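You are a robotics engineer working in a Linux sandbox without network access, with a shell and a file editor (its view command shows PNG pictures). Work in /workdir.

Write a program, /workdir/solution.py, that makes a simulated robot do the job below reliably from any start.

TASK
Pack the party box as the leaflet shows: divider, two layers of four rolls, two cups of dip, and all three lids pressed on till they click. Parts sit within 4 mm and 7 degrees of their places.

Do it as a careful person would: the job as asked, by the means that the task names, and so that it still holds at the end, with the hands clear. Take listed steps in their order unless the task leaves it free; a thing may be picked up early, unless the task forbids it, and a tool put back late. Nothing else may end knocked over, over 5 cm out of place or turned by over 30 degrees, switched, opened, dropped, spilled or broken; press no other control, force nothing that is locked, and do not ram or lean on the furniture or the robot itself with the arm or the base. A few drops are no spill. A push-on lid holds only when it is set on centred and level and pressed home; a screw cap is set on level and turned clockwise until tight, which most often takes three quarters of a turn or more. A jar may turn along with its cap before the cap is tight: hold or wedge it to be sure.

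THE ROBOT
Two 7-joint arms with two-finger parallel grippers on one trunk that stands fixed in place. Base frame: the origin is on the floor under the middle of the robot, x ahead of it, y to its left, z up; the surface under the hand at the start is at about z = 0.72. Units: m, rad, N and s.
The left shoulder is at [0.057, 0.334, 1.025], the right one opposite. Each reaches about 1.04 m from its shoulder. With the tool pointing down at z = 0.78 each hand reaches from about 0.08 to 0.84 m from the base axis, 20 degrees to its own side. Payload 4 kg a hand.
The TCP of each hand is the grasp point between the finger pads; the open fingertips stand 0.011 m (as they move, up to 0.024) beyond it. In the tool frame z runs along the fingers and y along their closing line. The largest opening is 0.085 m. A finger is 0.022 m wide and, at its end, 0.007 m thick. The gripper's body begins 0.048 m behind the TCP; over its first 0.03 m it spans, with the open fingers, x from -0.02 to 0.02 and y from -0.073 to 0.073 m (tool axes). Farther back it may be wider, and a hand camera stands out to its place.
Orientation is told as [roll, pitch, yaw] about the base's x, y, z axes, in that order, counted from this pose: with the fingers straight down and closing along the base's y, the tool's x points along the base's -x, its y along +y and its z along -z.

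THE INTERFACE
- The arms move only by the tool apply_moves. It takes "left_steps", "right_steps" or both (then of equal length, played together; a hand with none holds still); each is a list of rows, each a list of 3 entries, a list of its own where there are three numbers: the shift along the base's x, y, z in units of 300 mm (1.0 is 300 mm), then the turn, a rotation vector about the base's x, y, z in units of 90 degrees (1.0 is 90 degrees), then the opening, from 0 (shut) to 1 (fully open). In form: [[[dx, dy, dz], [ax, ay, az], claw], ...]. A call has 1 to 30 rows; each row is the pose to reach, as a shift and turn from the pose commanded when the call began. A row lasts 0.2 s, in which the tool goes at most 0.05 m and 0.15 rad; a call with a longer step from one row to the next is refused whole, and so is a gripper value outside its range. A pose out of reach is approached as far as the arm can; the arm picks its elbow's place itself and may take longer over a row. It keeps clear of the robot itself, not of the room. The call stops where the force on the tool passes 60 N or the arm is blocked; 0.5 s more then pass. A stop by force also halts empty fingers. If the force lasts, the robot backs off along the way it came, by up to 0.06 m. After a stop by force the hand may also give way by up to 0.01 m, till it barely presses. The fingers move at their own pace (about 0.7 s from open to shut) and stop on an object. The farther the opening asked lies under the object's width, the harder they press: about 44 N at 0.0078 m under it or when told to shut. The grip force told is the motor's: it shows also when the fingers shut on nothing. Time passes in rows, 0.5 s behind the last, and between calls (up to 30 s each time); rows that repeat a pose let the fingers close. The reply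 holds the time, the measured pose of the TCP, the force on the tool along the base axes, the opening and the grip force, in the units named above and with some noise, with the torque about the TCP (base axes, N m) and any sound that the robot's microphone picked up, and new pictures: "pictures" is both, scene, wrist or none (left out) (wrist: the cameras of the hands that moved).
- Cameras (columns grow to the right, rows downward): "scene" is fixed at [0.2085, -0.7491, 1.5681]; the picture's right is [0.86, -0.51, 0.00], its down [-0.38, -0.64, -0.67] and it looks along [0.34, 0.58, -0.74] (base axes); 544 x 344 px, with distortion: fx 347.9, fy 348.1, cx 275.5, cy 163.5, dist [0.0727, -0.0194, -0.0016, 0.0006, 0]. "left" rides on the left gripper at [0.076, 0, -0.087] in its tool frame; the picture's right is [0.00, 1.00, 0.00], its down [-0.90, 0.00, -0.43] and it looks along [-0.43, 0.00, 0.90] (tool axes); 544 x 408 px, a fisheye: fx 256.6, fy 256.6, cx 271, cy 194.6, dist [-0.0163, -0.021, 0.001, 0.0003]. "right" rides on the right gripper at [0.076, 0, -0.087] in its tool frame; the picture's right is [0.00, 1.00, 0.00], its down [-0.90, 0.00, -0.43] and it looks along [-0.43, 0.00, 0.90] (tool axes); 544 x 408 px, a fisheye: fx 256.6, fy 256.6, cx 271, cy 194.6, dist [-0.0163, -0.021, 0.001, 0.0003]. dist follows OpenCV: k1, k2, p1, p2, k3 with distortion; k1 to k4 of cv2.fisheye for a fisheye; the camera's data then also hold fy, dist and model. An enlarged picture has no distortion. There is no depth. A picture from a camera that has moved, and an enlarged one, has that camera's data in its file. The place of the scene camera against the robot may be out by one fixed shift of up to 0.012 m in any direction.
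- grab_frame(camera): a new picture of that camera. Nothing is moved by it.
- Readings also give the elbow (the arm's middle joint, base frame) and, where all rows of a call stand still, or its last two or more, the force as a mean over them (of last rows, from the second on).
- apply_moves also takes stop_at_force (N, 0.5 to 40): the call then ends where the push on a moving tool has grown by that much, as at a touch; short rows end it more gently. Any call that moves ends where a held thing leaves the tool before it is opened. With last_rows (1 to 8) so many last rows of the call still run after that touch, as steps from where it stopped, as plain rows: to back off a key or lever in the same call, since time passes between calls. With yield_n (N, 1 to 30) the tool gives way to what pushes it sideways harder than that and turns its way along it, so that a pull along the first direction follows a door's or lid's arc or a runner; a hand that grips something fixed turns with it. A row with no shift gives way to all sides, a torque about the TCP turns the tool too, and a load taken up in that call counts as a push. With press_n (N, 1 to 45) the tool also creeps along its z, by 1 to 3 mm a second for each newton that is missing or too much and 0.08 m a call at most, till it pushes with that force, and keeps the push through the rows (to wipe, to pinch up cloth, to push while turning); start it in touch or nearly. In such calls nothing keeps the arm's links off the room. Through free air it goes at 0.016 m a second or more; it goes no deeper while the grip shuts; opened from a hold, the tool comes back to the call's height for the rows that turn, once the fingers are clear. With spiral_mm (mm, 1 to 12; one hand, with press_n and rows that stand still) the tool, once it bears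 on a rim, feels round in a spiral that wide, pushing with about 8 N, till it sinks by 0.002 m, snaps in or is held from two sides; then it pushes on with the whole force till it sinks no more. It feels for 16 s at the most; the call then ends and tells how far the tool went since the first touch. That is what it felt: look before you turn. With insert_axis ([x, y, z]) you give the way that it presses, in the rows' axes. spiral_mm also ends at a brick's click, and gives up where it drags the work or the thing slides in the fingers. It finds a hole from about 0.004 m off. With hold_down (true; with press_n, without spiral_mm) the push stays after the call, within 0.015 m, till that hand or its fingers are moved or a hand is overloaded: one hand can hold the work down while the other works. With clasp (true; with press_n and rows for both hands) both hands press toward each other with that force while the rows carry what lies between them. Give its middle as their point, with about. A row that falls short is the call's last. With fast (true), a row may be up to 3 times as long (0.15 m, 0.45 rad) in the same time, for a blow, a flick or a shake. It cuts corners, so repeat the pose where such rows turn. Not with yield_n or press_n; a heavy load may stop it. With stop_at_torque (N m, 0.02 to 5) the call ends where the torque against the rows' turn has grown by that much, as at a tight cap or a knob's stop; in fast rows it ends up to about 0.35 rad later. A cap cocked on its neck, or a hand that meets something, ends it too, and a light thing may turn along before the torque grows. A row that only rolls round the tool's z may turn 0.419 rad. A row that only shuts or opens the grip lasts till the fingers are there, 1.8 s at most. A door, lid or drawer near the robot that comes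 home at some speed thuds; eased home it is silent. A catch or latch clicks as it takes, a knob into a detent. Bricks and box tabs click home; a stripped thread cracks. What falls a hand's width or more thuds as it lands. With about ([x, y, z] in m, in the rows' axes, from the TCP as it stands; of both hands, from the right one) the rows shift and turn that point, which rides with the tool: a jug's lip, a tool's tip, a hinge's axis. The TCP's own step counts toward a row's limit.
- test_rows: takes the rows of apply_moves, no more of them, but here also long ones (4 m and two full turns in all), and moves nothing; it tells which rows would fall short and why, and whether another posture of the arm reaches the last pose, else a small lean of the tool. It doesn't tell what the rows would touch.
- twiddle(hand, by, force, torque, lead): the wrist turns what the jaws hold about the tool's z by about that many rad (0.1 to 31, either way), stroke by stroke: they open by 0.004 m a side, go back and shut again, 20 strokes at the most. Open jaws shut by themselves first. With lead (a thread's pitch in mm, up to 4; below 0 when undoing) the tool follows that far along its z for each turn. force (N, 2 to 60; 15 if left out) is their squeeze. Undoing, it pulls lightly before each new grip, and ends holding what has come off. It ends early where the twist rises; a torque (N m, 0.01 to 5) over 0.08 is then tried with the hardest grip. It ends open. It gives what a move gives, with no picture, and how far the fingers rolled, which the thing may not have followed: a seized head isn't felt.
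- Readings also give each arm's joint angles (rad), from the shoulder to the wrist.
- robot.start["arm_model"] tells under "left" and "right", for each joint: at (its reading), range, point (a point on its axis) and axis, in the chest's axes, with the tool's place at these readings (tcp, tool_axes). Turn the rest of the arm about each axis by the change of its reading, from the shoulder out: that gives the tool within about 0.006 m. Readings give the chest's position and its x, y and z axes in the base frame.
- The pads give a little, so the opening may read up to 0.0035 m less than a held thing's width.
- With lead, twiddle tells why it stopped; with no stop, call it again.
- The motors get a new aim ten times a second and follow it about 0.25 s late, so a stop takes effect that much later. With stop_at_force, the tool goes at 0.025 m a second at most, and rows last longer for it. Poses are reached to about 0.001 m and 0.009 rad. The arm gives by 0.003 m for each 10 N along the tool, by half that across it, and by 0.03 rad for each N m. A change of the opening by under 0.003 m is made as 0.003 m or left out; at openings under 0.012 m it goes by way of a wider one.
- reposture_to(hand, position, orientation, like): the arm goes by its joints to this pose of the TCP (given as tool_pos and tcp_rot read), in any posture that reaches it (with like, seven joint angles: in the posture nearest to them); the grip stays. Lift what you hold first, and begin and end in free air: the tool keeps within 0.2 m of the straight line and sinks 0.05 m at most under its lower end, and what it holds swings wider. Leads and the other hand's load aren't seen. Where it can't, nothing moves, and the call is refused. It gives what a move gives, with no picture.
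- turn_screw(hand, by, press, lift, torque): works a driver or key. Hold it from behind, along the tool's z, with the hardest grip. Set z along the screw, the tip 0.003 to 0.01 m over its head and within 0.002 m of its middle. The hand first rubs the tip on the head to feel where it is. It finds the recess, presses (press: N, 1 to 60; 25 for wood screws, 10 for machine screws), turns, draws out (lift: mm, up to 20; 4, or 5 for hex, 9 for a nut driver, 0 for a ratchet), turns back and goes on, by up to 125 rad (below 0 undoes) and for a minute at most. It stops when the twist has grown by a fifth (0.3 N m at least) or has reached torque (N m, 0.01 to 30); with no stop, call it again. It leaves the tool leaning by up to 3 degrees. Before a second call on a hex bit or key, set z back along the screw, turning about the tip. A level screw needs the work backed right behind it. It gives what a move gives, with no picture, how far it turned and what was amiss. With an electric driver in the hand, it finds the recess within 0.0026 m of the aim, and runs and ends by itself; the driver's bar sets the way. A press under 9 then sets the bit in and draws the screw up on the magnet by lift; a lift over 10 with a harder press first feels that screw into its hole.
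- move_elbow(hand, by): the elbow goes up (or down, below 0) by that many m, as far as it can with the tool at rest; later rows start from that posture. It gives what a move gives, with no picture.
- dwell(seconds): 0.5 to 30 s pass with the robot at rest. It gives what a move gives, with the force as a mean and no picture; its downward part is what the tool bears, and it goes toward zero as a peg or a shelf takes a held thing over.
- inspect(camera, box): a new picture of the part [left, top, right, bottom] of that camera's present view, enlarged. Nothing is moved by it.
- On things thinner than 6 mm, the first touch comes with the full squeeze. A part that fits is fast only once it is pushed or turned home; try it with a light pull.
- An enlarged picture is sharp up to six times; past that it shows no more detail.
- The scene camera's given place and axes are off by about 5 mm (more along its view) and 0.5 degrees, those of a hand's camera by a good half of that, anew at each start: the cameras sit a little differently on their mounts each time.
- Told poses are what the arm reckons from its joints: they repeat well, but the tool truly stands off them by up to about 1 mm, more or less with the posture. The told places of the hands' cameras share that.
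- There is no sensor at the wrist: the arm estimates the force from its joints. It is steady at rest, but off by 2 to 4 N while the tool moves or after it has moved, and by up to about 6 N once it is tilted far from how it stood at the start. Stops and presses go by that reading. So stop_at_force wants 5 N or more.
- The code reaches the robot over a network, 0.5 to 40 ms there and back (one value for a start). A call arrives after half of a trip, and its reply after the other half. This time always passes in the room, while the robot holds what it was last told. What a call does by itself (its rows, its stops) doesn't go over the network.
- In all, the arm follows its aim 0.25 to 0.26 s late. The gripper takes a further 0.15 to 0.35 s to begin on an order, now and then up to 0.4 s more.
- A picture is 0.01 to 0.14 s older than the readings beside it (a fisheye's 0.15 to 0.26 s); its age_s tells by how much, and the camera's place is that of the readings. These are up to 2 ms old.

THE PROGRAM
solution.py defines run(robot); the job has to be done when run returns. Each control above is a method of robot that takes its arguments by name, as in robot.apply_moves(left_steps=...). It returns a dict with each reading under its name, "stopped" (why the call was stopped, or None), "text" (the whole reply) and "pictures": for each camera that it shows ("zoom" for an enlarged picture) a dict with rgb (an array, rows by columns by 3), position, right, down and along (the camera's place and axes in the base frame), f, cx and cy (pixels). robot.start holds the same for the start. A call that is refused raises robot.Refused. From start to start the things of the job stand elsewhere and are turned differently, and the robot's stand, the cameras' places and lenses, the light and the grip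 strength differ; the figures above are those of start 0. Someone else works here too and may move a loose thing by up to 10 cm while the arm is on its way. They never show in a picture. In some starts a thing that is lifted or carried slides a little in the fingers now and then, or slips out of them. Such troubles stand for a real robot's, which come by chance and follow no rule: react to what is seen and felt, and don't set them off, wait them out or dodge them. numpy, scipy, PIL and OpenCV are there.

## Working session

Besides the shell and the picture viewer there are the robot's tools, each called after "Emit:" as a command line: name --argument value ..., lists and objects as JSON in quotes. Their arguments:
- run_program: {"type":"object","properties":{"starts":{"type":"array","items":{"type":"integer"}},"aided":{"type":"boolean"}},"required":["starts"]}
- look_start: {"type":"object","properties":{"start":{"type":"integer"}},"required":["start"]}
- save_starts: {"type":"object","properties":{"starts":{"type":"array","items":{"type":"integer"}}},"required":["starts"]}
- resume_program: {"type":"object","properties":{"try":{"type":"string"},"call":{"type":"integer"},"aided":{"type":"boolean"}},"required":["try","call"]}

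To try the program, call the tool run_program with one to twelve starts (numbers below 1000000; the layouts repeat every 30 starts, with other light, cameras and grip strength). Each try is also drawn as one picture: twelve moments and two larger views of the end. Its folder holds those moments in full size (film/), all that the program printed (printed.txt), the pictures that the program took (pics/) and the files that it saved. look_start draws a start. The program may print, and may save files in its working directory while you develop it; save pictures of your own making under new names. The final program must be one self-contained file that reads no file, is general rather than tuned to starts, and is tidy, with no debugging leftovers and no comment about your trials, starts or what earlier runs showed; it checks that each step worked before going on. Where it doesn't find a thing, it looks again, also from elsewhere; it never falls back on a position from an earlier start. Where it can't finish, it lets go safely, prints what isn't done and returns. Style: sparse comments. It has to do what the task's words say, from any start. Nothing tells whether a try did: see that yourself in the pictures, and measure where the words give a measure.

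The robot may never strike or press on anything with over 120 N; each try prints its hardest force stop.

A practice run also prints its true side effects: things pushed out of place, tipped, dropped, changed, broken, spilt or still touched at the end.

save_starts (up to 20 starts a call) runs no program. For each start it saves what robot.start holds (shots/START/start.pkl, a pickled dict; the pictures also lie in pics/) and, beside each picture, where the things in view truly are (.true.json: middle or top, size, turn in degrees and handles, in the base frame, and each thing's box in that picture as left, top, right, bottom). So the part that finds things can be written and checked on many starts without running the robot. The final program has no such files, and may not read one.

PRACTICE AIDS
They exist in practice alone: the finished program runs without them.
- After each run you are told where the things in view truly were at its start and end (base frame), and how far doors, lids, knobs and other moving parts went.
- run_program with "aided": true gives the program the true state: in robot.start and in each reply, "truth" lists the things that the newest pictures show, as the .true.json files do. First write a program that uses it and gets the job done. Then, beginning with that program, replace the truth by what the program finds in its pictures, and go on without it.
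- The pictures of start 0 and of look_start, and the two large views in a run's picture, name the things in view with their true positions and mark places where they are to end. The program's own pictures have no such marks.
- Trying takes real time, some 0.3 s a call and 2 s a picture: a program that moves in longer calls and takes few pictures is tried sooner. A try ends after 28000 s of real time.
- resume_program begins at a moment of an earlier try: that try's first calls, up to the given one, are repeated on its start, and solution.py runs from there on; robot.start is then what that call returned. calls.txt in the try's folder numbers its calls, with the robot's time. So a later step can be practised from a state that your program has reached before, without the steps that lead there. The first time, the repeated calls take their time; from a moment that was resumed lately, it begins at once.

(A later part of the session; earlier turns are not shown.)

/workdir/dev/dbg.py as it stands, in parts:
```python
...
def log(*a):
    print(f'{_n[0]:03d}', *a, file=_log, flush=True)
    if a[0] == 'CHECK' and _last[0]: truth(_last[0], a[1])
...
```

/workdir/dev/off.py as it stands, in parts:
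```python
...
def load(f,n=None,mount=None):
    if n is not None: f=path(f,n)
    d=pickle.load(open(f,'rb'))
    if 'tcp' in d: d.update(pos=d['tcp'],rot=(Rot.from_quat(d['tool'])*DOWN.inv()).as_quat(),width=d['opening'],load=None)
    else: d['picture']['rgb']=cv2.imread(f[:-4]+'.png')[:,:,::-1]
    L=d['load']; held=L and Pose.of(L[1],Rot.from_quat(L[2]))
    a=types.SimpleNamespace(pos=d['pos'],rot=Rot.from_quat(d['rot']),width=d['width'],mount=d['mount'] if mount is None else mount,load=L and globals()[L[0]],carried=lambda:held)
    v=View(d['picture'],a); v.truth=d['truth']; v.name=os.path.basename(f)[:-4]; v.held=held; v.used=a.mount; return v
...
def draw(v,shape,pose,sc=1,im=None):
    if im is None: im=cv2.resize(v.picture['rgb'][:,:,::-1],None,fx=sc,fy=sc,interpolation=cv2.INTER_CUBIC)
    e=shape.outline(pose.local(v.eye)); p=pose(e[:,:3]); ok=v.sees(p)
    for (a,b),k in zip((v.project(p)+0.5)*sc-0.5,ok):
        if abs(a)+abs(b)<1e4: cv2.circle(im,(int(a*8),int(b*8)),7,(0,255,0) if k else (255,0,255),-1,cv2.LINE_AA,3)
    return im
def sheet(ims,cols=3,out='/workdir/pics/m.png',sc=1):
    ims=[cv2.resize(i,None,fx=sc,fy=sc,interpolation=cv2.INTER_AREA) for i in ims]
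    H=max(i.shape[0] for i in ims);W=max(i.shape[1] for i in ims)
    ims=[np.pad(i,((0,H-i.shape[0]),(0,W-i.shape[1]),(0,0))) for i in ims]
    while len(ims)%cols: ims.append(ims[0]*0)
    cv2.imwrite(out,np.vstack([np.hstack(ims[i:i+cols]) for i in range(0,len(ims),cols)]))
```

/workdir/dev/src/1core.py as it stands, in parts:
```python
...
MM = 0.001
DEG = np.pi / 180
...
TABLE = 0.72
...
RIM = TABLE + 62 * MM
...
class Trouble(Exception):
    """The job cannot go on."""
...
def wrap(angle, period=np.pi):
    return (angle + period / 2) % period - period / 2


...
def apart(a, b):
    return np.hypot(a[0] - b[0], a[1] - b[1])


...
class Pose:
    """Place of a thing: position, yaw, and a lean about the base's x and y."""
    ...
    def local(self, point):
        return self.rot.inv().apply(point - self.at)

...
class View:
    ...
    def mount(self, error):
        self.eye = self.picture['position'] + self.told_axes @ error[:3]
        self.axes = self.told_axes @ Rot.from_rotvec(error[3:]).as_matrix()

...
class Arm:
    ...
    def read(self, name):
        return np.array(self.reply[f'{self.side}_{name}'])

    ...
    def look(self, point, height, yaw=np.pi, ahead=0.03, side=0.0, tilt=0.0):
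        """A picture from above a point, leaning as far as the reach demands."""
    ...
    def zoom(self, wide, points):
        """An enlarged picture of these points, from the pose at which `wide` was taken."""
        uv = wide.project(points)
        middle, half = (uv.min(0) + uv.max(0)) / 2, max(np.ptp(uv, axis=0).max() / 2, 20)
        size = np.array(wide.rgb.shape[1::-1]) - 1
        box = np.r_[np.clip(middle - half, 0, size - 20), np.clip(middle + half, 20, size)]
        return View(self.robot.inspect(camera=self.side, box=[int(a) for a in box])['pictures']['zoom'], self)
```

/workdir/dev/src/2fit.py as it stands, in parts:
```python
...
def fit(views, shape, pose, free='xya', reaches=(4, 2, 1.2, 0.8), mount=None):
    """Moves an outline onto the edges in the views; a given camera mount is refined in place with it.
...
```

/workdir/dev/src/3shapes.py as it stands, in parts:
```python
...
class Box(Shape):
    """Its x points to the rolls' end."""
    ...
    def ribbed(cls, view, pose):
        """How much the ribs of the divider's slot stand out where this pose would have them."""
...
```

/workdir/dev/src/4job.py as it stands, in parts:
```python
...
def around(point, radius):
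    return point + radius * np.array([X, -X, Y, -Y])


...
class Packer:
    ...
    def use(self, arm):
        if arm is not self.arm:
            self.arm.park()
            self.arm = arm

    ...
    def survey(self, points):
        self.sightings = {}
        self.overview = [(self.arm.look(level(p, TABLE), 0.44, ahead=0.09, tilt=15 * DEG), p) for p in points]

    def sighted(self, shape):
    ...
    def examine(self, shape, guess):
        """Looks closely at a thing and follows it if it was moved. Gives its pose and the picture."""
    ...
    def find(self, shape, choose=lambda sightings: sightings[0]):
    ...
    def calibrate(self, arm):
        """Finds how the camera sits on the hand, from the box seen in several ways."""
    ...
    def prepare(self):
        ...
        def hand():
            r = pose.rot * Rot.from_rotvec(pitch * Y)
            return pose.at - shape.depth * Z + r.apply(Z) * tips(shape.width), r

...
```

```bash
cd /workdir; cat dev/src/4job.py; cat dev/dbg.py dev/off.py dev/build.sh dev/p.py
```

```text
LINER_AT = 35 * MM
FLUTES = (-46.5 * MM, -15.5 * MM, 15.5 * MM, 46.5 * MM)
CUPS_AT = (-68.5 * MM, 30 * MM)
SEATED = 4.2 * MM


def around(point, radius):
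    return point + radius * np.array([X, -X, Y, -Y])


def resting(shape, at, yaw=0.0):
    return Pose(level(at, FLOOR + shape.height), yaw)


class Packer:
    def __init__(self, robot):
        self.arms = Arm(robot, 'right'), Arm(robot, 'left')
        self.box = None
        self.overview, self.sightings = [], {}

    # Finding things

    def use(self, arm):
        if arm is not self.arm:
            self.arm.park()
            self.arm = arm

    def spot(self, u, v, z, turn=0.0):
        """A place in the box, with a yaw that suits the hand."""
        return Pose(level(self.box([u, v, 0]), z), handy(self.box.yaw + turn))

    def is_loose(self, shape, pose):
        return shape is Box or (np.abs(self.box.local(pose.at)[:2]) > (0.11, 0.07)).any()

    def survey(self, points):
        self.sightings = {}
        self.overview = [(self.arm.look(level(p, TABLE), 0.44, ahead=0.09, tilt=15 * DEG), p) for p in points]

    def sighted(self, shape):
        if shape not in self.sightings:
            self.sightings[shape] = kept = []
            for view, point in self.overview:
                for pose in detect(view, shape, resting(shape, point).at, 0.3, 16):
                    if self.is_loose(shape, pose) and all(apart(pose.at, other.at) > shape.spacing for other in kept):
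                        kept.append(pose)
            log('sighted', shape.name, len(kept), kept)
        return self.sightings[shape]

    def examine(self, shape, guess):
        """Looks closely at a thing and follows it if it was moved. Gives its pose and the picture."""
        height = 0.19
        for _ in range(5):
            view = self.arm.look(guess.at, height, handy(guess.yaw + np.pi / 2) if shape is Box else np.pi)
            pose = fit([view], shape, guess, shape.free, (6, 3, 1.5, 1))
            if not shape.is_at(view, pose) or pose.score < 0.85:
                found = [p for p in detect(view, shape, guess.at, 0.17) if self.is_loose(shape, p)]
                found = [p for p in found if p.score > found[0].score - 0.25]
                log('search', shape.name, height, pose, found)
                pose = min(found, key=lambda p: apart(p.at, guess.at), default=None)
            if pose is None:
                if height > 0.2:
                    break
                height = 0.34
                continue
            pose = Pose(pose.at, guess.yaw + wrap(pose.yaw - guess.yaw), score=pose.score)
            if height < 0.2 and apart(pose.at, guess.at) < 30 * MM:
                return pose, view
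            guess, height = pose, 0.19
        return None, None

    def find(self, shape, choose=lambda sightings: sightings[0]):
        centre = self.box.at if self.box else np.array([0.47, -0.2, TABLE])
        sweeps = ([(0, 0)] if shape is Box else [(0, -0.28), (0, 0.3)], [(0.1, -0.4), (0.1, 0), (0.1, 0.4)],
                  [(-0.12, 0.4), (-0.12, 0), (-0.12, -0.4)], None)
        for sweep in sweeps:
            while self.sighted(shape):
                guess = choose(self.sighted(shape))
                self.sighted(shape).remove(guess)
                pose, view = self.examine(shape, guess)
                if pose:
                    return pose, view
            if sweep:
                self.survey([centre + (x, y, 0) for x, y in sweep])
        raise Trouble(f'no {shape.name} to be found')

    def see_box(self):
        pose, view = self.examine(Box, self.box) if self.box else (None, None)
        if pose is None:
            pose, view = self.find(Box)
        if self.box:
            pose = Pose(pose.at, self.box.yaw + wrap(pose.yaw - self.box.yaw))
            log('box', pose, apart(pose.at, self.box.at) / MM) if apart(pose.at, self.box.at) > 3 * MM else None
        self.box = pose
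        return view

    def calibrate(self, arm):
        """Finds how the camera sits on the hand, from the box seen in several ways."""
        self.use(arm)
        for _ in range(3):
            views = [self.see_box()]
            for yaw, height, side in ((110, 0.22, 0), (180, 0.3, 0.08), (250, 0.22, 0), (180, 0.16, -0.05)):
                views.append(arm.look(self.box.at, height, yaw * DEG, side=side))
            box = fit(views, Box, self.box, 'xya', (7, 5, 3, 1.5, 0.8), arm.mount)
            scores = [fit([view], Box, box, 'z', (1,)).score for view in views]
            log('mount', arm.side, np.round(arm.mount[:3] / MM, 1), np.round(arm.mount[3:] / DEG, 2), box, np.round(scores, 2))
            if min(scores) > 0.6:
                ways = [Pose(box.at, box.yaw + turn) for turn in (0, np.pi)]
                log('ribs', [[round(Box.ribbed(view, way)) for view in views] for way in ways])
                self.box = max(ways, key=lambda way: sum(Box.ribbed(view, way) for view in views))
                return
            arm.mount[:] = 0
        raise Trouble('the box cannot be seen clearly')

    def prepare(self):
        right, left = self.arms
        left.posture(*PARKS['left'])
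        right.posture(np.array([0.42, -0.25, 1.06]), turned(np.pi))
        self.calibrate(right)
        self.calibrate(left)
        self.use(right)
        self.overview, self.sightings = [], {}

    # Handling things

    def roomy_yaw(self, shape, pose, view):
        """The way to take a round thing for which the fingers come down on the plainest ground."""
        spots = np.array([(x * MM, s * (shape.radius + y * MM), -shape.depth)
                          for s in (-1, 1) for x in range(-12, 13, 3) for y in range(4, 19, 2)])

        def cost(yaw):
            way = Pose(pose.at, yaw)
            tones = np.log(view.sample(view.rgb.sum(-1), way(spots)) + 30).reshape(2, -1)
            return np.ptp(tones, axis=1).sum() + 10 * abs(self.arm.pitch([way])) + 0.1 * abs(yaw - np.pi)
        return min(np.arange(90, 271, 15) * DEG, key=cost)

    def take(self, shape, goal):
        """Picks up a part with the arm that best reaches both it and its goal."""
        def choose(sightings):
            def effort(choice):
                arm, pose = choice
                stretch = max(arm.stretch(p.at + 0.03 * Z, p.rot) for p in (pose, goal))
                return max(stretch, REACH - 0.02) + 0.005 * (arm is not self.arm) + 0.01 * apart(pose.at, goal.at)
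            arm, pose = min(((arm, pose) for arm in self.arms for pose in sightings), key=effort)
            self.use(arm)
            return pose

        pose, view = self.find(shape, choose)
        arm = self.arm
        pose = Pose(pose.at, handy(pose.yaw) if 'a' in shape.free else self.roomy_yaw(shape, pose, view))
        self.pick(shape, pose, arm.pitch([pose.moved(0.03 * Z), goal.moved(0.04 * Z)]))

    def pick(self, shape, pose, pitch):
        arm = self.arm
        arm.source, arm.opening = pose, shape.openings[0] * MM

        def hand():
            r = pose.rot * Rot.from_rotvec(pitch * Y)
            return pose.at - shape.depth * Z + r.apply(Z) * tips(shape.width), r

        p, r = hand()
        arm.travel(p + (shape.depth + 25 * MM) * Z, r, hold=3)
        view = arm.view()
        near = fit([view], shape, pose, shape.free, (3, 1.5, 1))
        log('near', shape.name, near, np.round((near.at - pose.at) / MM, 1), 'pitch', round(pitch / DEG))
        if not shape.is_at(view, near) or apart(near.at, pose.at) > 3 * MM:
            raise Slip
        arm.source = pose = near
        p, r = hand()
        arm.go(p + (shape.depth + 10 * MM) * Z, r)
        if arm.go(p, r, step=0.005, stop_at_force=9):
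            log('touched on the way down', (arm.pos - p) / MM)
            if arm.pos[2] > p[2] + 2 * MM:
                raise Slip
        arm.settle(p, r, 0.8 * MM)
        for opening in shape.openings[1:]:
            arm.grip(opening * MM)
        log('grip', arm.width, arm.squeeze)
        if abs(arm.width - shape.width) > max(2 * MM, 0.04 * shape.width):
            raise Slip
        arm.load = shape
        arm.hold(pose)
        arm.go(level(arm.pos, arm.clear()), step=0.02)

    def regard(self, view, zoom=False):
        """Measures how the load sits in the hand."""
        arm, shape = self.arm, self.arm.load
        expected = arm.carried()
        pose = fit([view], shape, expected, shape.loose, (3, 2, 1.2, 0.8))
        if pose.score < 0.75:
            starts = [Pose(expected([x, 0, z]), expected.yaw, expected.lean + expected.rot.apply(Y) * pitch)
                      for x in (-6 * MM, 0, 6 * MM) for z in (0, -4 * MM) for pitch in (-8 * DEG, 0, 8 * DEG)]
            poses = [fit([view], shape, start, shape.loose, (4, 2, 1.2, 0.8)) for start in starts]
            pose = max([pose] + poses, key=lambda p: p.score - 10 * np.linalg.norm(p.at - expected.at))
        if pose.score < 0.45:
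            log('not in hand', pose)
            raise Slip
        if zoom:
            close = arm.zoom(view, around(pose.at - shape.height / 2 * Z, shape.size + 6 * MM))
            pose = fit([close], shape, pose, shape.loose, (1, 0.6, 0.4))
        log('held', shape.name, np.round(expected.local(pose.at) / MM, 1), np.round((expected.rot.inv() * pose.rot).as_rotvec() / DEG, 1), round(pose.score, 2))
        arm.hold(pose)

    def bring(self, aim, gap=5 * MM):
        """Carries the load over its place, a gap above the rim, and makes sure that the box is still there."""
        arm = self.arm
        for _ in range(4):
            self.regard(self.see_box())
            goal = aim()
            above = goal.moved((RIM + gap + arm.load.height - goal.at[2]) * Z)
            arm.travel(*arm.hand_for(above), hold=3)
            view = arm.view()
            if self.still_there(view):
                return view
        raise Trouble('the box does not stay in its place')

    def still_there(self, view):
        box = fit([view], Box, self.box, 'xya', (2.5, 1.2, 0.8))
        log('  box', np.round(self.box.local(box.at)[:2] / MM, 2), round((box.yaw - self.box.yaw) / DEG, 2), round(box.score, 2))
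        if box.score < 0.45 or apart(box.at, self.box.at) > 2.5 * MM:
            return False
        self.box = box
        return True

    def home_in(self, goal, within):
        arm = self.arm
        p, r = arm.hand_for(goal)
        arm.settle(p, r, within, r.inv().apply(goal.at - arm.load.height * Z - p))

    def lower(self, goal, force=8):
        """Lowers the load until it stands on something. Tells whether that is at its goal."""
        arm = self.arm
        arm.shift((goal.at[2] - 1.5 * MM - arm.carried().at[2]) * Z, step=0.004, stop_at_force=force)
        log('lowered', round((arm.carried().at[2] - goal.at[2]) / MM, 1), arm.read('wrist_force'), arm.reply['stopped'])
        return arm.carried().at[2] < goal.at[2] + 2.5 * MM

    def rise(self):
        self.arm.go(level(self.arm.pos, self.arm.clear()), step=0.02)

    def attempt(self, shape, aim, place):
        """Takes a part and places it, again if it was moved away or slipped."""
        for _ in range(6):
            try:
                self.take(shape, aim())
                return place(aim)
            except Slip:
                arm = self.arm
                log('SLIP', shape.name, arm.pos, arm.reply['stopped'])
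                last = arm.carried() if arm.load else arm.source
                arm.let_go(max(arm.opening, shape.openings[1] * MM))
                self.rise()
                self.sightings[shape] = [resting(shape, last.at, last.yaw)]
        raise Trouble(f'the {shape.name} could not be held')

    def check(self, shape, aim, free):
        """How far a placed part is from its place, in the axes of that place."""
        view = self.see_box()
        goal = aim()
        pose = fit([view], shape, goal, free, (5, 3, 1.5, 1))
        log('CHECK', shape.name, np.round(self.box.local(pose.at) / MM, 1), np.round((goal.rot.inv() * pose.rot).as_rotvec() / DEG, 1), round(pose.score, 2))
        return pose

    # The leaflet's steps

    def insert(self, aim):
        """Puts the divider or a liner in."""
        arm, shape = self.arm, self.arm.load
        for miss in (0, 0, 0.5, -0.5, 1, -1):
            self.regard(self.bring(aim))
            goal = aim()
            self.home_in(goal.moved((RIM + 3 * MM + shape.height - goal.at[2]) * Z), 0.5 * MM)
            if shape is Divider:
                entry = (RIM + Box.ribs + 2.5 * MM + shape.height - goal.at[2]) * Z
                if not self.lower(goal.moved(entry + 1.5 * MM * Z)):
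                    self.rise()
                    continue
                arm.wait(2)
                view = arm.view()
                self.still_there(view)
                self.regard(view, zoom=True)
                goal = aim().moved(self.box.rot.apply(X) * miss * MM)
                self.home_in(goal.moved(entry), 0.2 * MM)
            if self.lower(goal):
                arm.let_go(15 * MM)
                self.rise()
                self.check(shape, aim, 'xya' if shape is Divider else 'xyzarp')
                return
            self.rise()
        raise Trouble(f'the {shape.name} does not go in')

    def divider(self):
        self.attempt(Divider, lambda: self.spot(Box.slot, 0, FLOOR + Divider.height, np.pi / 2), self.insert)

    def liner(self, layer):
        self.attempt(Liner, lambda: self.spot(LINER_AT, 0, FLOOR + layer * Liner.height, np.pi / 2), self.insert)

    def roll(self, layer, flute):
        top = FLOOR + layer * Liner.height

        def aim():
            return self.spot(LINER_AT + flute, 0, top - 14 * MM, np.pi / 2)

        def lay(aim):
            arm = self.arm
            self.bring(aim)
            room = (26 if layer == 1 else 21) * MM
            u = np.clip(LINER_AT + flute, Box.slot + 1.5 * MM + room, 100.5 * MM - room)
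            p, r = arm.hand_for(self.spot(u, 0, top, np.pi / 2))
            corner = min(r.apply([s * 11 * MM, 0, -tips(Roll.width)])[2] for s in (-1, 1))
            p[2] = top + (1 + layer * 0.7) * MM - corner
            arm.settle(level(p, arm.pos[2]), r)
            stopped = arm.go(p, r, step=0.005, stop_at_force=7)
            log('release', np.round((arm.pos - p) / MM, 1), stopped, arm.width, arm.squeeze)
            arm.let_go(24 * MM)
            self.rise()
            self.check(Roll, aim, 'xyza')

        self.attempt(Roll, aim, lay)

    def cup(self, side, first):
        def aim():
            return self.spot(CUPS_AT[0], side * CUPS_AT[1], FLOOR + Cup.height)

        def tipped():
            lean = self.box.rot.apply(X) * side * CUP_LEAN[first] * DEG
            base = aim().at + (CUP_DROP[first] * MM + Cup.radius * np.sin(CUP_LEAN[first] * DEG) - Cup.height) * Z
            return Pose(base + turned(0, lean).apply(Z) * Cup.height, aim().yaw, lean)

        def stand(aim):
            arm = self.arm
            self.regard(self.bring(aim, 8 * MM))
            p, r = arm.hand_for(tipped())
            up = tipped().rot.apply(Z)
            start = p + up * (arm.pos[2] + 5 * MM - p[2]) / up[2]
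            arm.go(start, r)
            arm.settle(start, r)
            stopped = arm.go(p, r, step=0.005, stop_at_force=8)
            log('release', np.round((arm.pos - p) / MM, 1), stopped, arm.read('wrist_force'))
            arm.let_go(54 * MM)
            arm.wait(3)
            arm.go(start, r, step=0.02)
            self.check(Cup, aim, 'xy')

        self.attempt(Cup, aim, stand)

    def see_cup(self, side):
        """The cup on this side, measured from straight above."""
        arm = self.arm
        guess = self.spot(CUPS_AT[0], side * CUPS_AT[1], FLOOR + Cup.height, np.pi / 2)
        view = arm.look(guess.at, 0.15, guess.yaw, ahead=0.0)
        self.still_there(view)
        cup = fit([view], Cup, guess, 'xy', (6, 3, 1.5))
        cup = fit([arm.zoom(view, around(cup.at, 0.036))], Cup, cup, 'xy', (1.2, 0.6, 0.4))
        log('cup', np.round(self.box.local(cup.at) / MM, 2), round(cup.score, 2))
        return cup

    def see_lid(self, cup):
        arm = self.arm
        view = arm.look(cup.at, 0.15, cup.yaw, ahead=0.0)
        close = arm.zoom(view, around(cup.at, 0.042))
        starts = [cup.moved(SEATED * Z)]
        starts += [Pose(cup.at + heading(a) * 3 * MM + 6 * MM * Z, cup.yaw, np.cross(Z, heading(a)) * 10 * DEG)
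                   for a in np.arange(8) * np.pi / 4]
        lids = [fit([close], CupLid, start, 'xyzrp', (4, 2.5, 1.2, 0.6)) for start in starts]
        lid = max(lids, key=lambda lid: np.exp(-(lid.misses / 0.4) ** 2).mean())
        log('lid', np.round((lid.at - cup.at) / MM, 2), np.round(lid.lean[:2] / DEG, 1), round(lid.score, 2))
        return lid

    def nudge(self, point, way):
        """Slides a thing by a light touch of the fingertips on its top."""
        arm = self.arm
        arm.opening = 0.0
        p, r = point + tips(0) * Z, turned(handy(np.arctan2(way[1], way[0]) + np.pi / 2))
        arm.travel(p + 25 * MM * Z, r)
        arm.go(p + 4 * MM * Z, r, step=0.01)
        arm.settle(p + 4 * MM * Z, r, 0.7 * MM)
        stopped = arm.shift(-8 * MM * Z, step=0.0006, stop_at_force=6)
        log('  touch', round((arm.pos[2] - p[2]) / MM, 1), bool(stopped), arm.read('wrist_force'))
        arm.shift(way, step=0.0008)
        log('  slid', arm.read('wrist_force'))
        self.rise()

    def push(self, limit=50):
        """Presses down until it clicks."""
        arm = self.arm
        for _ in range(16):
            arm.shift(-2 * MM * Z, step=0.001, hold=1)
            log('  push', round(arm.pos[2] / MM, 1), arm.read('wrist_force'), {k: v for k, v in arm.reply.items() if 'sound' in k or 'hear' in k}, [l for l in arm.reply['text'].split('\n') if 'click' in l])
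            if 'click' in arm.reply['text']:
                return True
            if arm.read('wrist_force')[2] > limit:
                break
        return False

    def cup_lid(self, side):
        def aim():
            return self.spot(CUPS_AT[0], side * CUPS_AT[1], FLOOR + Cup.height + SEATED, np.pi / 2)

        def drop(aim):
            arm = self.arm
            self.regard(self.see_box())
            cup = self.see_cup(side)
            goal = Pose(level(cup.at, RIM + 1.5 * MM + CupLid.depth), cup.yaw)
            arm.travel(*arm.hand_for(goal.moved(3 * MM * Z)), hold=3)
            view = arm.view()
            self.still_there(view)
            self.regard(view, zoom=True)
            self.home_in(goal, 0.2 * MM)
            log('drop', np.round((arm.carried().at - cup.at) / MM, 2), np.round(arm.carried().lean / DEG, 1))
            arm.let_go(60 * MM)
            self.rise()
            return cup

        cup = self.attempt(CupLid, aim, drop)
        arm = self.arm
        for _ in range(8):
            lid = self.see_lid(cup)
            if lid.tilt < 2.5 * DEG:
                break
            low = unit(level(lid.rot.apply(Z), 0))
            self.nudge(lid.at + 11.5 * MM * low - 3 * MM * lid.tilt * Z, -low * (apart(lid.at, cup.at) + MM))
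        arm.opening = 0.0
        arm.travel(lid.at + (tips(0) + 2 * MM) * Z, turned(cup.yaw))
        self.push()
        self.rise()
        self.see_lid(cup)

    def box_lid(self):
        def aim():
            return self.spot(0, 0, RIM + 17 * MM)

        def close(aim):
            arm = self.arm
            self.regard(self.bring(aim, 25 * MM), zoom=True)
            goal = aim()
            arm.go(*arm.hand_for(goal.moved(12 * MM * Z)))
            self.home_in(goal.moved(12 * MM * Z), 0.3 * MM)
            arm.wait(2); arm.view()
            self.lower(goal.moved(-3 * MM * Z))
            arm.wait(2); arm.view()
            self.push()
            arm.let_go(30 * MM)
            self.rise()
            self.check(BoxLid, aim, 'xyza')

        self.attempt(BoxLid, aim, close)

    def steps(self):
        yield 'finding the box', self.prepare, ()
        yield 'divider', self.divider, ()
        for layer in (1, 2):
            yield f'liner {layer}', self.liner, (layer,)
            for i, flute in enumerate(FLUTES):
                yield f'roll {i + 1} of layer {layer}', self.roll, (layer, flute)
        for i, side in enumerate((-1, 1)):
            yield f'cup {i + 1}', self.cup, (side, i == 0)
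        for i, side in enumerate((-1, 1)):
            yield f'cup lid {i + 1}', self.cup_lid, (side,)
        yield 'box lid', self.box_lid, ()


CUP_LEAN, CUP_DROP = {True: 15, False: 15}, {True: 1, False: 9.5}


def run(robot):
    packer = Packer(robot)
    steps = list(packer.steps())
    for i, (name, step, arguments) in enumerate(steps):
        if skip(name): continue  #dev
        log('==', name, packer.arm.reply['clock'])
        try:
            step(*arguments)
        except (Trouble, robot.Refused) as trouble:
            print(f'Stopped: {trouble}. Not done:', ', '.join(step[0] for step in steps[i:]))
            break
    packer.arm.park()


import pickle, sys
np.set_printoptions(suppress=True, linewidth=200)
Pose.__repr__ = lambda p: f'[{p.at[0]*1e3:.1f} {p.at[1]*1e3:.1f} {p.at[2]*1e3:.1f} a{p.yaw/DEG:.1f}' + (f' l{p.lean[0]/DEG:.1f},{p.lean[1]/DEG:.1f}' if p.tilt else '') + f' s{p.score:.2f}]'
_n, _last = [0], [None]
_log = open('log.txt', 'w')
def log(*a):
    print(f'{_n[0]:03d}', *a, file=_log, flush=True)
    if a[0] == 'CHECK' and _last[0]: truth(_last[0], a[1])
def truth(t, name):
    b = [x for x in t if x['name'] == 'party box']
    if not b: return
    box = Pose(level(b[0]['centre'], RIM), (b[0]['yaw'] + 180) * DEG); out = []
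    for x in t:
        c = box.local(np.array(x['centre']))
        if name in x['name'] and abs(c[0]) < 0.11 and abs(c[1]) < 0.07: out.append(f"({c[0]*1e3:.0f} {c[1]*1e3:.0f} {c[2]*1e3:.0f} a{wrap(x['yaw']*DEG-box.yaw, np.pi/2)/DEG:.0f} t{x['tilt']})")
    print('       true', *out, file=_log, flush=True)
def keep(view, arm, tag):
    _n[0] += 1; name = f'{_n[0]:03d}{tag}_{sys._getframe(2).f_code.co_name if sys._getframe(2).f_code.co_name != "look" else sys._getframe(3).f_code.co_name}'
    pic = dict(view.picture); ok, png = cv2.imencode('.png', pic.pop('rgb')[:, :, ::-1]); open(name + '.png', 'wb').write(png.tobytes())
    pickle.dump(dict(picture=pic, pos=arm.pos, rot=arm.rot.as_quat(), width=arm.width, mount=arm.mount.copy(), truth=_last[0],
                     load=arm.load and (arm.load.__name__, arm.carried().at, arm.carried().rot.as_quat())), open(name + '.pkl', 'wb'))
def _view(self):
    o = self.robot.grab_frame(camera=self.side); v = View(o['pictures'][self.side], self); _last[0] = o.get('truth'); keep(v, self, self.side[0]); return v
Arm.view = _view
_zoom = Arm.zoom
def _z(self, wide, points):
    v = _zoom(self, wide, points); keep(v, self, self.side[0] + 'z'); return v
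Arm.zoom = _z
SKIP = ()
def skip(name): return any(name.startswith(s) for s in SKIP)
import pickle,glob,types,os,sys,time
src=''.join(open(f).read() for f in sorted(glob.glob('/workdir/dev/src/[1-4]*.py')))
exec(compile(src,'src','exec'),globals())
np.set_printoptions(suppress=True, linewidth=200)
Pose.__repr__ = lambda p: f'[{p.at[0]*1e3:.2f} {p.at[1]*1e3:.2f} {p.at[2]*1e3:.2f} a{p.yaw/DEG:.2f}' + (f' l{p.lean[0]/DEG:.1f},{p.lean[1]/DEG:.1f}' if p.tilt else '') + f' s{p.score:.2f}]'
def log(*a): pass
def path(run,n): return glob.glob(f'/workdir/runs/{run:03d}_*/{n:03d}[lr]*.pkl')[0]
def load(f,n=None,mount=None):
    if n is not None: f=path(f,n)
    d=pickle.load(open(f,'rb'))
    if 'tcp' in d: d.update(pos=d['tcp'],rot=(Rot.from_quat(d['tool'])*DOWN.inv()).as_quat(),width=d['opening'],load=None)
    else: d['picture']['rgb']=cv2.imread(f[:-4]+'.png')[:,:,::-1]
    L=d['load']; held=L and Pose.of(L[1],Rot.from_quat(L[2]))
    a=types.SimpleNamespace(pos=d['pos'],rot=Rot.from_quat(d['rot']),width=d['width'],mount=d['mount'] if mount is None else mount,load=L and globals()[L[0]],carried=lambda:held)
    v=View(d['picture'],a); v.truth=d['truth']; v.name=os.path.basename(f)[:-4]; v.held=held; v.used=a.mount; return v
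def things(v, name): return [t for t in v.truth if name in t['name']]
def draw(v,shape,pose,sc=1,im=None):
    if im is None: im=cv2.resize(v.picture['rgb'][:,:,::-1],None,fx=sc,fy=sc,interpolation=cv2.INTER_CUBIC)
    e=shape.outline(pose.local(v.eye)); p=pose(e[:,:3]); ok=v.sees(p)
    for (a,b),k in zip((v.project(p)+0.5)*sc-0.5,ok):
        if abs(a)+abs(b)<1e4: cv2.circle(im,(int(a*8),int(b*8)),7,(0,255,0) if k else (255,0,255),-1,cv2.LINE_AA,3)
    return im
def sheet(ims,cols=3,out='/workdir/pics/m.png',sc=1):
    ims=[cv2.resize(i,None,fx=sc,fy=sc,interpolation=cv2.INTER_AREA) for i in ims]
    H=max(i.shape[0] for i in ims);W=max(i.shape[1] for i in ims)
    ims=[np.pad(i,((0,H-i.shape[0]),(0,W-i.shape[1]),(0,0))) for i in ims]
    while len(ims)%cols: ims.append(ims[0]*0)
    cv2.imwrite(out,np.vstack([np.hstack(ims[i:i+cols]) for i in range(0,len(ims),cols)]))
cd /workdir; cat dev/src/[1-4]*.py dev/dbg.py > solution.py; echo "$1" >> solution.py; python -m py_compile solution.py
import sys,glob,subprocess
# p.py run cols scale n n n ...
r=int(sys.argv[1]); fs=[glob.glob(f'/workdir/runs/{r:03d}_*/{int(n):03d}[lr]*.png')[0] for n in sys.argv[4:]]
subprocess.run(['python','/workdir/dev/m.py','/workdir/pics/m.png',sys.argv[2],sys.argv[3]]+fs)
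```

```bash
cd /workdir; cat runs/021_start0/log.txt; ls runs/021_start0; tail -20 solution.py
```

```text
000 == finding the box 0.0
000 sighted box 0 []
001 sighted box 1 [[577.7 -144.3 782.0 a96.3 s1.00]]
002 search box 0.19 [577.4 -143.8 782.0 a96.3 s0.50] []
004 search box 0.19 [577.5 -143.7 782.0 a96.3 s0.50] []
006 search box 0.19 [577.6 -144.0 782.0 a96.3 s0.50] []
009 sighted box 1 [[577.6 -144.1 782.0 a96.3 s1.00]]
010 search box 0.19 [577.8 -144.1 782.0 a96.2 s0.53] []
012 search box 0.19 [578.6 -143.9 782.0 a96.3 s0.50] []
014 search box 0.19 [577.7 -143.9 782.0 a96.2 s0.50] []
017 sighted box 2 [[508.8 235.6 782.0 a-0.1 s0.67], [578.3 -144.4 782.0 a96.3 s1.00]]
018 search box 0.19 [505.7 231.4 782.0 a-0.4 s0.12] []
019 search box 0.34 [512.1 227.0 782.0 a-2.8 s0.14] []
020 search box 0.19 [577.6 -143.9 782.0 a96.2 s0.50] []
022 search box 0.19 [577.6 -143.6 782.0 a96.2 s0.50] []
024 search box 0.19 [577.4 -143.8 782.0 a96.3 s0.50] []
001r_survey.pkl
001r_survey.png
002r_examine.pkl
002r_examine.png
003r_examine.pkl
003r_examine.png
004r_examine.pkl
004r_examine.png
005r_examine.pkl
005r_examine.png
006r_examine.pkl
006r_examine.png
007r_survey.pkl
007r_survey.png
008r_survey.pkl
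008r_survey.png
009r_survey.pkl
009r_survey.png
010r_examine.pkl
010r_examine.png
011r_examine.pkl
011r_examine.png
012r_examine.pkl
012r_examine.png
013r_examine.pkl
013r_examine.png
014r_examine.pkl
014r_examine.png
015r_survey.pkl
015r_survey.png
016r_survey.pkl
016r_survey.png
017r_survey.pkl
017r_survey.png
018r_examine.pkl
018r_examine.png
019r_examine.pkl
019r_examine.png
020r_examine.pkl
020r_examine.png
021r_examine.pkl
021r_examine.png
022r_examine.pkl
022r_examine.png
023r_examine.pkl
023r_examine.png
024r_examine.pkl
024r_examine.png
calls.txt
film
film.png
log.txt
pics
printed.txt
solution.py
def keep(view, arm, tag):
    _n[0] += 1; name = f'{_n[0]:03d}{tag}_{sys._getframe(2).f_code.co_name if sys._getframe(2).f_code.co_name != "look" else sys._getframe(3).f_code.co_name}'
    pic = dict(view.picture); ok, png = cv2.imencode('.png', pic.pop('rgb')[:, :, ::-1]); open(name + '.png', 'wb').write(png.tobytes())
    pickle.dump(dict(picture=pic, pos=arm.pos, rot=arm.rot.as_quat(), width=arm.width, mount=arm.mount.copy(), truth=_last[0],
                     load=arm.load and (arm.load.__name__, arm.carried().at, arm.carried().rot.as_quat())), open(name + '.pkl', 'wb'))
def _view(self):
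    o = self.robot.grab_frame(camera=self.side); v = View(o['pictures'][self.side], self); _last[0] = o.get('truth'); keep(v, self, self.side[0]); return v
Arm.view = _view
_zoom = Arm.zoom
def _z(self, wide, points):
    v = _zoom(self, wide, points); keep(v, self, self.side[0] + 'z'); return v
Arm.zoom = _z
SKIP = ()
def skip(name): return any(name.startswith(s) for s in SKIP)
SKIP=('liner','roll')
def _bl(self):
    a=self.arm; t=[x for x in a.robot.start['truth'] if 'lid' in x['name'] and 'box' in x['name']]; c=np.array([.505,-.388,.735])
    for h,y,ah in ((.19,180,.03),(.19,90,.05),(.3,180,0)):
        v=a.look(c,h,y*DEG,ah); a.zoom(v,around(c+(.05,-.09,0),.03)); a.zoom(v,around(c+(-.05,-.09,0),.03)); a.zoom(v,around(c+(0,0,.01),.04))
Packer.box_lid=_bl
```

```bash
cd /workdir; python - <<'E'
import re
f='dev/src/4job.py'; s=open(f).read()
a=s.index('    def calibrate(self, arm):'); b=s.index('    def prepare(self):')
s=s[:a]+'''    def calibrate(self, arm):
        """Finds the box and, from seeing it in several ways, how the camera sits on the hand."""
        self.use(arm)
        for x, y in ((0, 0), (0, 0), (0.1, 0.1), (0, -0.25), (0, 0.3), (-0.1, 0)):
            self.survey([self.middle() + (x, y, 0)])
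            for guess in self.sighted(Box)[:1]:
                views = [arm.look(guess.at, height, yaw * DEG, side=side) for yaw, height, side in
                         ((180, 0.3, 0.08), (110, 0.22, 0), (180, 0.19, 0), (250, 0.22, 0), (180, 0.16, -0.05))]
                box = fit(views, Box, guess, 'xya', (7, 5, 3, 1.5, 0.8), arm.mount)
                scores = [fit([view], Box, box, 'z', (1,)).score for view in views]
                log('mount', arm.side, np.round(arm.mount[:3] / MM, 1), np.round(arm.mount[3:] / DEG, 2), box, np.round(scores, 2))
                if min(scores) > 0.6:
                    ways = [Pose(box.at, box.yaw + turn) for turn in (0, np.pi)]
                    log('ribs', [[round(Box.ribbed(view, way)) for view in views] for way in ways])
                    self.box = max(ways, key=lambda way: sum(Box.ribbed(view, way) for view in views))
                    return
                arm.mount[:] = 0
        raise Trouble('the box cannot be seen clearly')

'''+s[b:]
s=s.replace('''        centre = self.box.at if self.box else np.array([0.47, -0.2, TABLE])
''','')
s=s.replace("self.survey([centre + (x, y, 0) for x, y in sweep])","self.survey([self.middle() + (x, y, 0) for x, y in sweep])")
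s=s.replace('''    def is_loose(self''','''    def middle(self):
        return self.box.at if self.box else np.array([0.47, -0.2, TABLE])

    def is_loose(self''')
s=s.replace('''        pose, view = self.examine(Box, self.box) if self.box else (None, None)
        if pose is None:
            pose, view = self.find(Box)
        if self.box:
            pose = Pose(pose.at, self.box.yaw + wrap(pose.yaw - self.box.yaw))
            log('box', pose, apart(pose.at, self.box.at) / MM) if apart(pose.at, self.box.at) > 3 * MM else None
        self.box = pose
''','''        pose, view = self.examine(Box, self.box)
        if pose is None:
            self.overview, self.sightings = [], {}
            pose, view = self.find(Box)
        log('box', pose, apart(pose.at, self.box.at) / MM) if apart(pose.at, self.box.at) > 3 * MM else None
        self.box = Pose(pose.at, self.box.yaw + wrap(pose.yaw - self.box.yaw))
''')
open(f,'w').write(s)
E
cat > dev/x_bl.py <<'E'
SKIP=('liner','roll')
def _bl(self):
    a=self.arm; c=np.array([.505,-.388,.735])
    self.use(self.arms[0]); a=self.arm
    for h,y,ah in ((.19,180,.03),(.19,90,.05),(.3,180,0)):
        v=a.look(c,h,y*DEG,ah); a.zoom(v,around(c+(.05,-.09,0),.03)); a.zoom(v,around(c+(-.05,-.09,0),.03)); a.zoom(v,around(c+(0,0,.01),.04))
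Packer.box_lid=_bl
E
bash dev/build.sh "$(cat dev/x_bl.py)"
```

```text
(no output)
```

Emit:
run_program --starts '[0]' --aided true

```text
start 0: the program ran to its end; ended at 190 s after 135 calls; force stops 0; side effects: pb divider is still touched; picture: runs/022_start0/film.png
truly, at the start (base frame, m): party box middle [0.577, -0.145, 0.751], turned -84.0 degrees; divider middle [0.505, -0.537, 0.751], turned -90.0 degrees; fluted liner middle [0.668, -0.345, 0.737], turned -90.0 degrees; fried party roll middle [0.667, 0.275, 0.734], turned 0.0 degrees; fried party roll middle [0.667, 0.22, 0.734], turned 0.0 degrees; fried party roll middle [0.667, 0.165, 0.734], turned 0.0 degrees; fried party roll middle [0.667, 0.11, 0.734], turned 0.0 degrees; fluted liner middle [0.668, -0.495, 0.737], turned -90.0 degrees; fried party roll middle [0.56, 0.275, 0.734], turned 0.0 degrees; fried party roll middle [0.56, 0.22, 0.734], turned 0.0 degrees; fried party roll middle [0.56, 0.165, 0.734], turned 0.0 degrees; fried party roll middle [0.56, 0.11, 0.734], turned 0.0 degrees; dip cup middle [0.468, 0.269, 0.742], turned -90.0 degrees; dip cup middle [0.468, 0.196, 0.742], turned -90.0 degrees; cup lid middle [0.468, 0.123, 0.728], turned -90.0 degrees; cup lid middle [0.468, 0.05, 0.728], turned -90.0 degrees
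truly, at the end (base frame, m): party box middle [0.578, -0.145, 0.751], turned -83.0 degrees; divider middle [0.507, -0.499, 1.25], turned -90.0 degrees; fluted liner middle [0.668, -0.345, 0.737], turned -90.0 degrees; fried party roll middle [0.667, 0.275, 0.734], turned 0.0 degrees; fried party roll middle [0.667, 0.22, 0.734], turned 0.0 degrees; fried party roll middle [0.667, 0.165, 0.734], turned 0.0 degrees; fried party roll middle [0.667, 0.11, 0.734], turned 0.0 degrees; fluted liner middle [0.668, -0.495, 0.737], turned -90.0 degrees; fried party roll middle [0.56, 0.275, 0.734], turned 0.0 degrees; fried party roll middle [0.56, 0.22, 0.734], turned 0.0 degrees; fried party roll middle [0.56, 0.165, 0.734], turned 0.0 degrees; fried party roll middle [0.56, 0.11, 0.734], turned 0.0 degrees; dip cup middle [0.468, 0.269, 0.742], turned -90.0 degrees; dip cup middle [0.468, 0.196, 0.742], turned -90.0 degrees; cup lid middle [0.468, 0.123, 0.728], turned -90.0 degrees; cup lid middle [0.468, 0.05, 0.728], turned -90.0 degrees
Stopped: the divider does not go in. Not done: divider, liner 1, roll 1 of layer 1, roll 2 of layer 1, roll 3 of layer 1, roll 4 of layer 1, liner 2, roll 1 of layer 2, roll 2 of layer 2, roll 3 of layer 2, roll 4 of layer 2, cup 1, cup 2, cup lid 1, cup lid 2, box lid
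```

```bash
cd /workdir; cat runs/022_start0/log.txt; tail -30 runs/022_start0/calls.txt
```

```text
000 == finding the box 0.0
001 sighted box 1 [[577.7 -144.3 782.0 a96.3 s1.00]]
006 mount right [1.2 0.  2.2] [-0.04 -0.02  0.14] [577.4 -146.3 782.0 a96.1 s0.97] [1.   1.   0.99 1.   0.98]
006 ribs [[90, 90, 90, 90, 90], [-21, -9, -16, -4, -8]]
007 sighted box 0 []
008 sighted box 1 [[671.5 -417.7 782.0 a90.1 s0.62]]
013 mount left [ 2.5  2.1 -3.8] [ 0.35  0.44 -0.6 ] [672.4 -418.0 782.0 a90.6 s0.30] [0.36 0.42 0.17 0.36 0.19]
014 sighted box 1 [[583.0 -141.2 782.0 a96.3 s0.74]]
019 mount left [ 1.8  4.7 -2.7] [ 0.04 -0.01 -0.11] [578.2 -142.9 782.0 a96.5 s0.97] [1.   1.   0.99 0.98 0.96]
019 ribs [[90, 90, 90, 90, 90], [-7, -2, -12, -4, -11]]
019 == divider 38.9
019 sighted divider 0 []
021 sighted divider 4 [[503.1 -537.9 778.0 a-0.0 s1.00], [686.8 443.5 778.0 a85.2 s0.71], [580.8 268.4 778.0 a178.1 s0.71], [634.6 267.0 778.0 a-0.0 s0.60]]
023 near divider [503.8 -537.7 778.0 a179.7 s1.00] [-0.3 -0.1  0. ] pitch 0
023 grip 0.0027 39.0
024 box [577.6 -146.3 782.0 a96.1 s0.99] 3.46103925788442
024 held divider [0.  1.1 0. ] [0.  0.  0.2] 0.92
025   box [ 0.19 -0.13] 0.05 0.98
025 held divider [0.1 0.  0. ] [ 0.3 -0.   0.2] 0.92
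025 lowered 9.1 [-1.4  1.7  1. ] stopped in row 4 (right hand): the force on the tool changed by as much as was asked; the commanded pose now lies on the row's line, as far along as the tool got
026 held divider [-0.1 -0.2  0. ] [-0.1 -0.  -0.2] 0.9
027   box [ 0.07 -0.12] 0.07 0.9
027 held divider [ 0.2  0.4 -0. ] [-0.   0.   0.2] 0.91
027 lowered 9.0 [-0.1  1.3 -0.8] stopped in row 4 (right hand): the force on the tool changed by as much as was asked; the commanded pose now lies on the row's line, as far along as the tool got
028 held divider [-0.3 -0.1 -0. ] [ 0.1  0.  -0. ] 0.9
029   box [ 0.17 -0.23] 0.01 0.95
029 held divider [-0.1 -0.2  0. ] [-0.1  0.   0. ] 0.91
029 lowered 7.7 [-0.6  2.8  0.1] stopped in row 4 (right hand): the force on the tool changed by as much as was asked; the commanded pose now lies on the row's line, as far along as the tool got
030 held divider [-0.6  0.1 -0. ] [ 0.1  0.  -0.1] 0.88
031   box [ 0.26 -0.09] -0.01 0.99
031 held divider [ 0.3 -0.1  0. ] [-0.2  0.   0. ] 0.9
031 lowered 7.8 [-1.2  2.2  0.5] stopped in row 4 (right hand): the force on the tool changed by as much as was asked; the commanded pose now lies on the row's line, as far along as the tool got
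032 held divider [-0.1 -0.   0. ] [ 0.1  0.  -0.1] 0.91
033   box [ 0.22 -0.54] 0.02 0.99
033 held divider [-0.4  0.   0. ] [0.1 0.  0.2] 0.91
033 lowered 7.4 [-1.3  1.7  2.6] stopped in row 4 (right hand): the force on the tool changed by as much as was asked; the commanded pose now lies on the row's line, as far along as the tool got
034 held divider [ 0.2 -0.3  0. ] [ 0.1 -0.  -0.1] 0.92
035   box [ 0.04 -0.15] 0.07 0.95
035 held divider [-0.5  0.5 -0. ] [-0.2  0.   0.1] 0.9
035 lowered -1.8 [-1.1  1.4 -0.1] None
036   box [0.08 0.07] -0.05 0.83
037 held divider [ 0.5 -0.2  0. ] [-0.1 -0.  -0.1] 0.9
037 lowered 41.5 [-1.8  2.9  0.8] stopped in row 4 (right hand): the force on the tool changed by as much as was asked; the commanded pose now lies on the row's line, as far along as the tool got
106 160.7 s apply_moves
107 160.7 s grab_frame
108 161.7 s apply_moves
109 162.6 s apply_moves
110 163.5 s apply_moves
111 164.5 s apply_moves
112 165.4 s apply_moves
113 166.7 s apply_moves
114 167.6 s apply_moves
115 167.7 s grab_frame
116 167.8 s inspect
117 168.7 s apply_moves
118 169.7 s apply_moves
119 170.6 s apply_moves
120 171.5 s apply_moves
121 172.4 s apply_moves
122 173.3 s apply_moves
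123 174.3 s apply_moves
124 175.2 s apply_moves
125 176.1 s apply_moves
126 177.0 s apply_moves
127 178.0 s apply_moves
128 178.9 s apply_moves
129 179.8 s apply_moves
130 180.7 s apply_moves
131 181.7 s apply_moves
132 183.0 s apply_moves
133 184.0 s apply_moves
134 185.6 s apply_moves
135 189.7 s apply_moves
```

```bash
cd /workdir; cat > /tmp/a.py <<'E'
exec(open('/workdir/dev/off.py').read())
ims=[]
for n in (23,25,35,36):
    v=load(22,n)
    im=None
    if v.held:
        p=fit([v],Divider,v.held,'xyar',(3,2,1.2,.8)); im=draw(v,Divider,p,2); print(n,p, v.hand, v.hand.local(p.at)*1e3)
        b=fit([v],Box,Pose([.5776,-.1463,RIM],96.1*DEG),'xya'); im=draw(v,Box,b,2,im); print(b, b.local(p.at)*1e3)
    else:
        p=fit([v],Divider,Pose([.5038,-.5377,.778],np.pi),'xya'); im=draw(v,Divider,p,2); print(p)
    for t in v.truth:
        if t['name'] in('divider','party box'): print('   ',t['name'],t['centre'],t.get('size'),t['yaw'],t['tilt'])
    ims.append(im)
sheet(ims,2,sc=0.9)
E
python /tmp/a.py
```

```text
[503.84 -537.71 778.00 a179.73 s1.00]
    party box [0.577, -0.145, 0.751] [0.205, 0.125, 0.062] -84.0 0
    divider [0.505, -0.537, 0.751] [0.003, 0.118, 0.054] -90.0 0
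25 [580.94 -180.35 841.41 a-173.91 l-0.4,-0.2 s0.92] [581.20 -179.60 854.30 a-173.89 l-0.1,-0.0 s0.00] [  0.3416438    0.68898033 -12.89618222]
[577.68 -146.13 782.00 a96.20 s0.98] [-34.3717565    0.46169157  59.40522153]
    party box [0.577, -0.145, 0.751] [0.205, 0.125, 0.062] -84.0 0
    divider [0.581, -0.179, 0.815] [0.003, 0.118, 0.054] -84.0 0
35 [581.27 -181.71 841.10 a-173.99 l0.3,-0.3 s0.90] [580.10 -181.10 854.00 a-173.89 l0.4,-0.1 s0.00] [ -1.06081046   0.82027062 -12.89747596]
[577.60 -146.21 782.00 a96.22 s0.95] [-35.6920695    0.19850461  59.10033867]
    party box [0.577, -0.145, 0.751] [0.205, 0.125, 0.062] -84.0 0
    divider [0.581, -0.18, 0.815] [0.003, 0.118, 0.054] -84.0 2
36 [580.76 -180.72 823.80 a-173.41 l0.1,-0.1 s0.91] [580.10 -180.20 836.70 a-173.32 l0.4,0.0 s0.00] [ -0.59274465   0.68594062 -12.89841629]
[577.52 -146.14 782.00 a96.18 s0.83] [-34.73431311   0.50693447  41.79709818]
    party box [0.577, -0.145, 0.751] [0.205, 0.125, 0.062] -84.0 0
    divider [0.581, -0.179, 0.797] [0.003, 0.118, 0.054] -83.0 2
```

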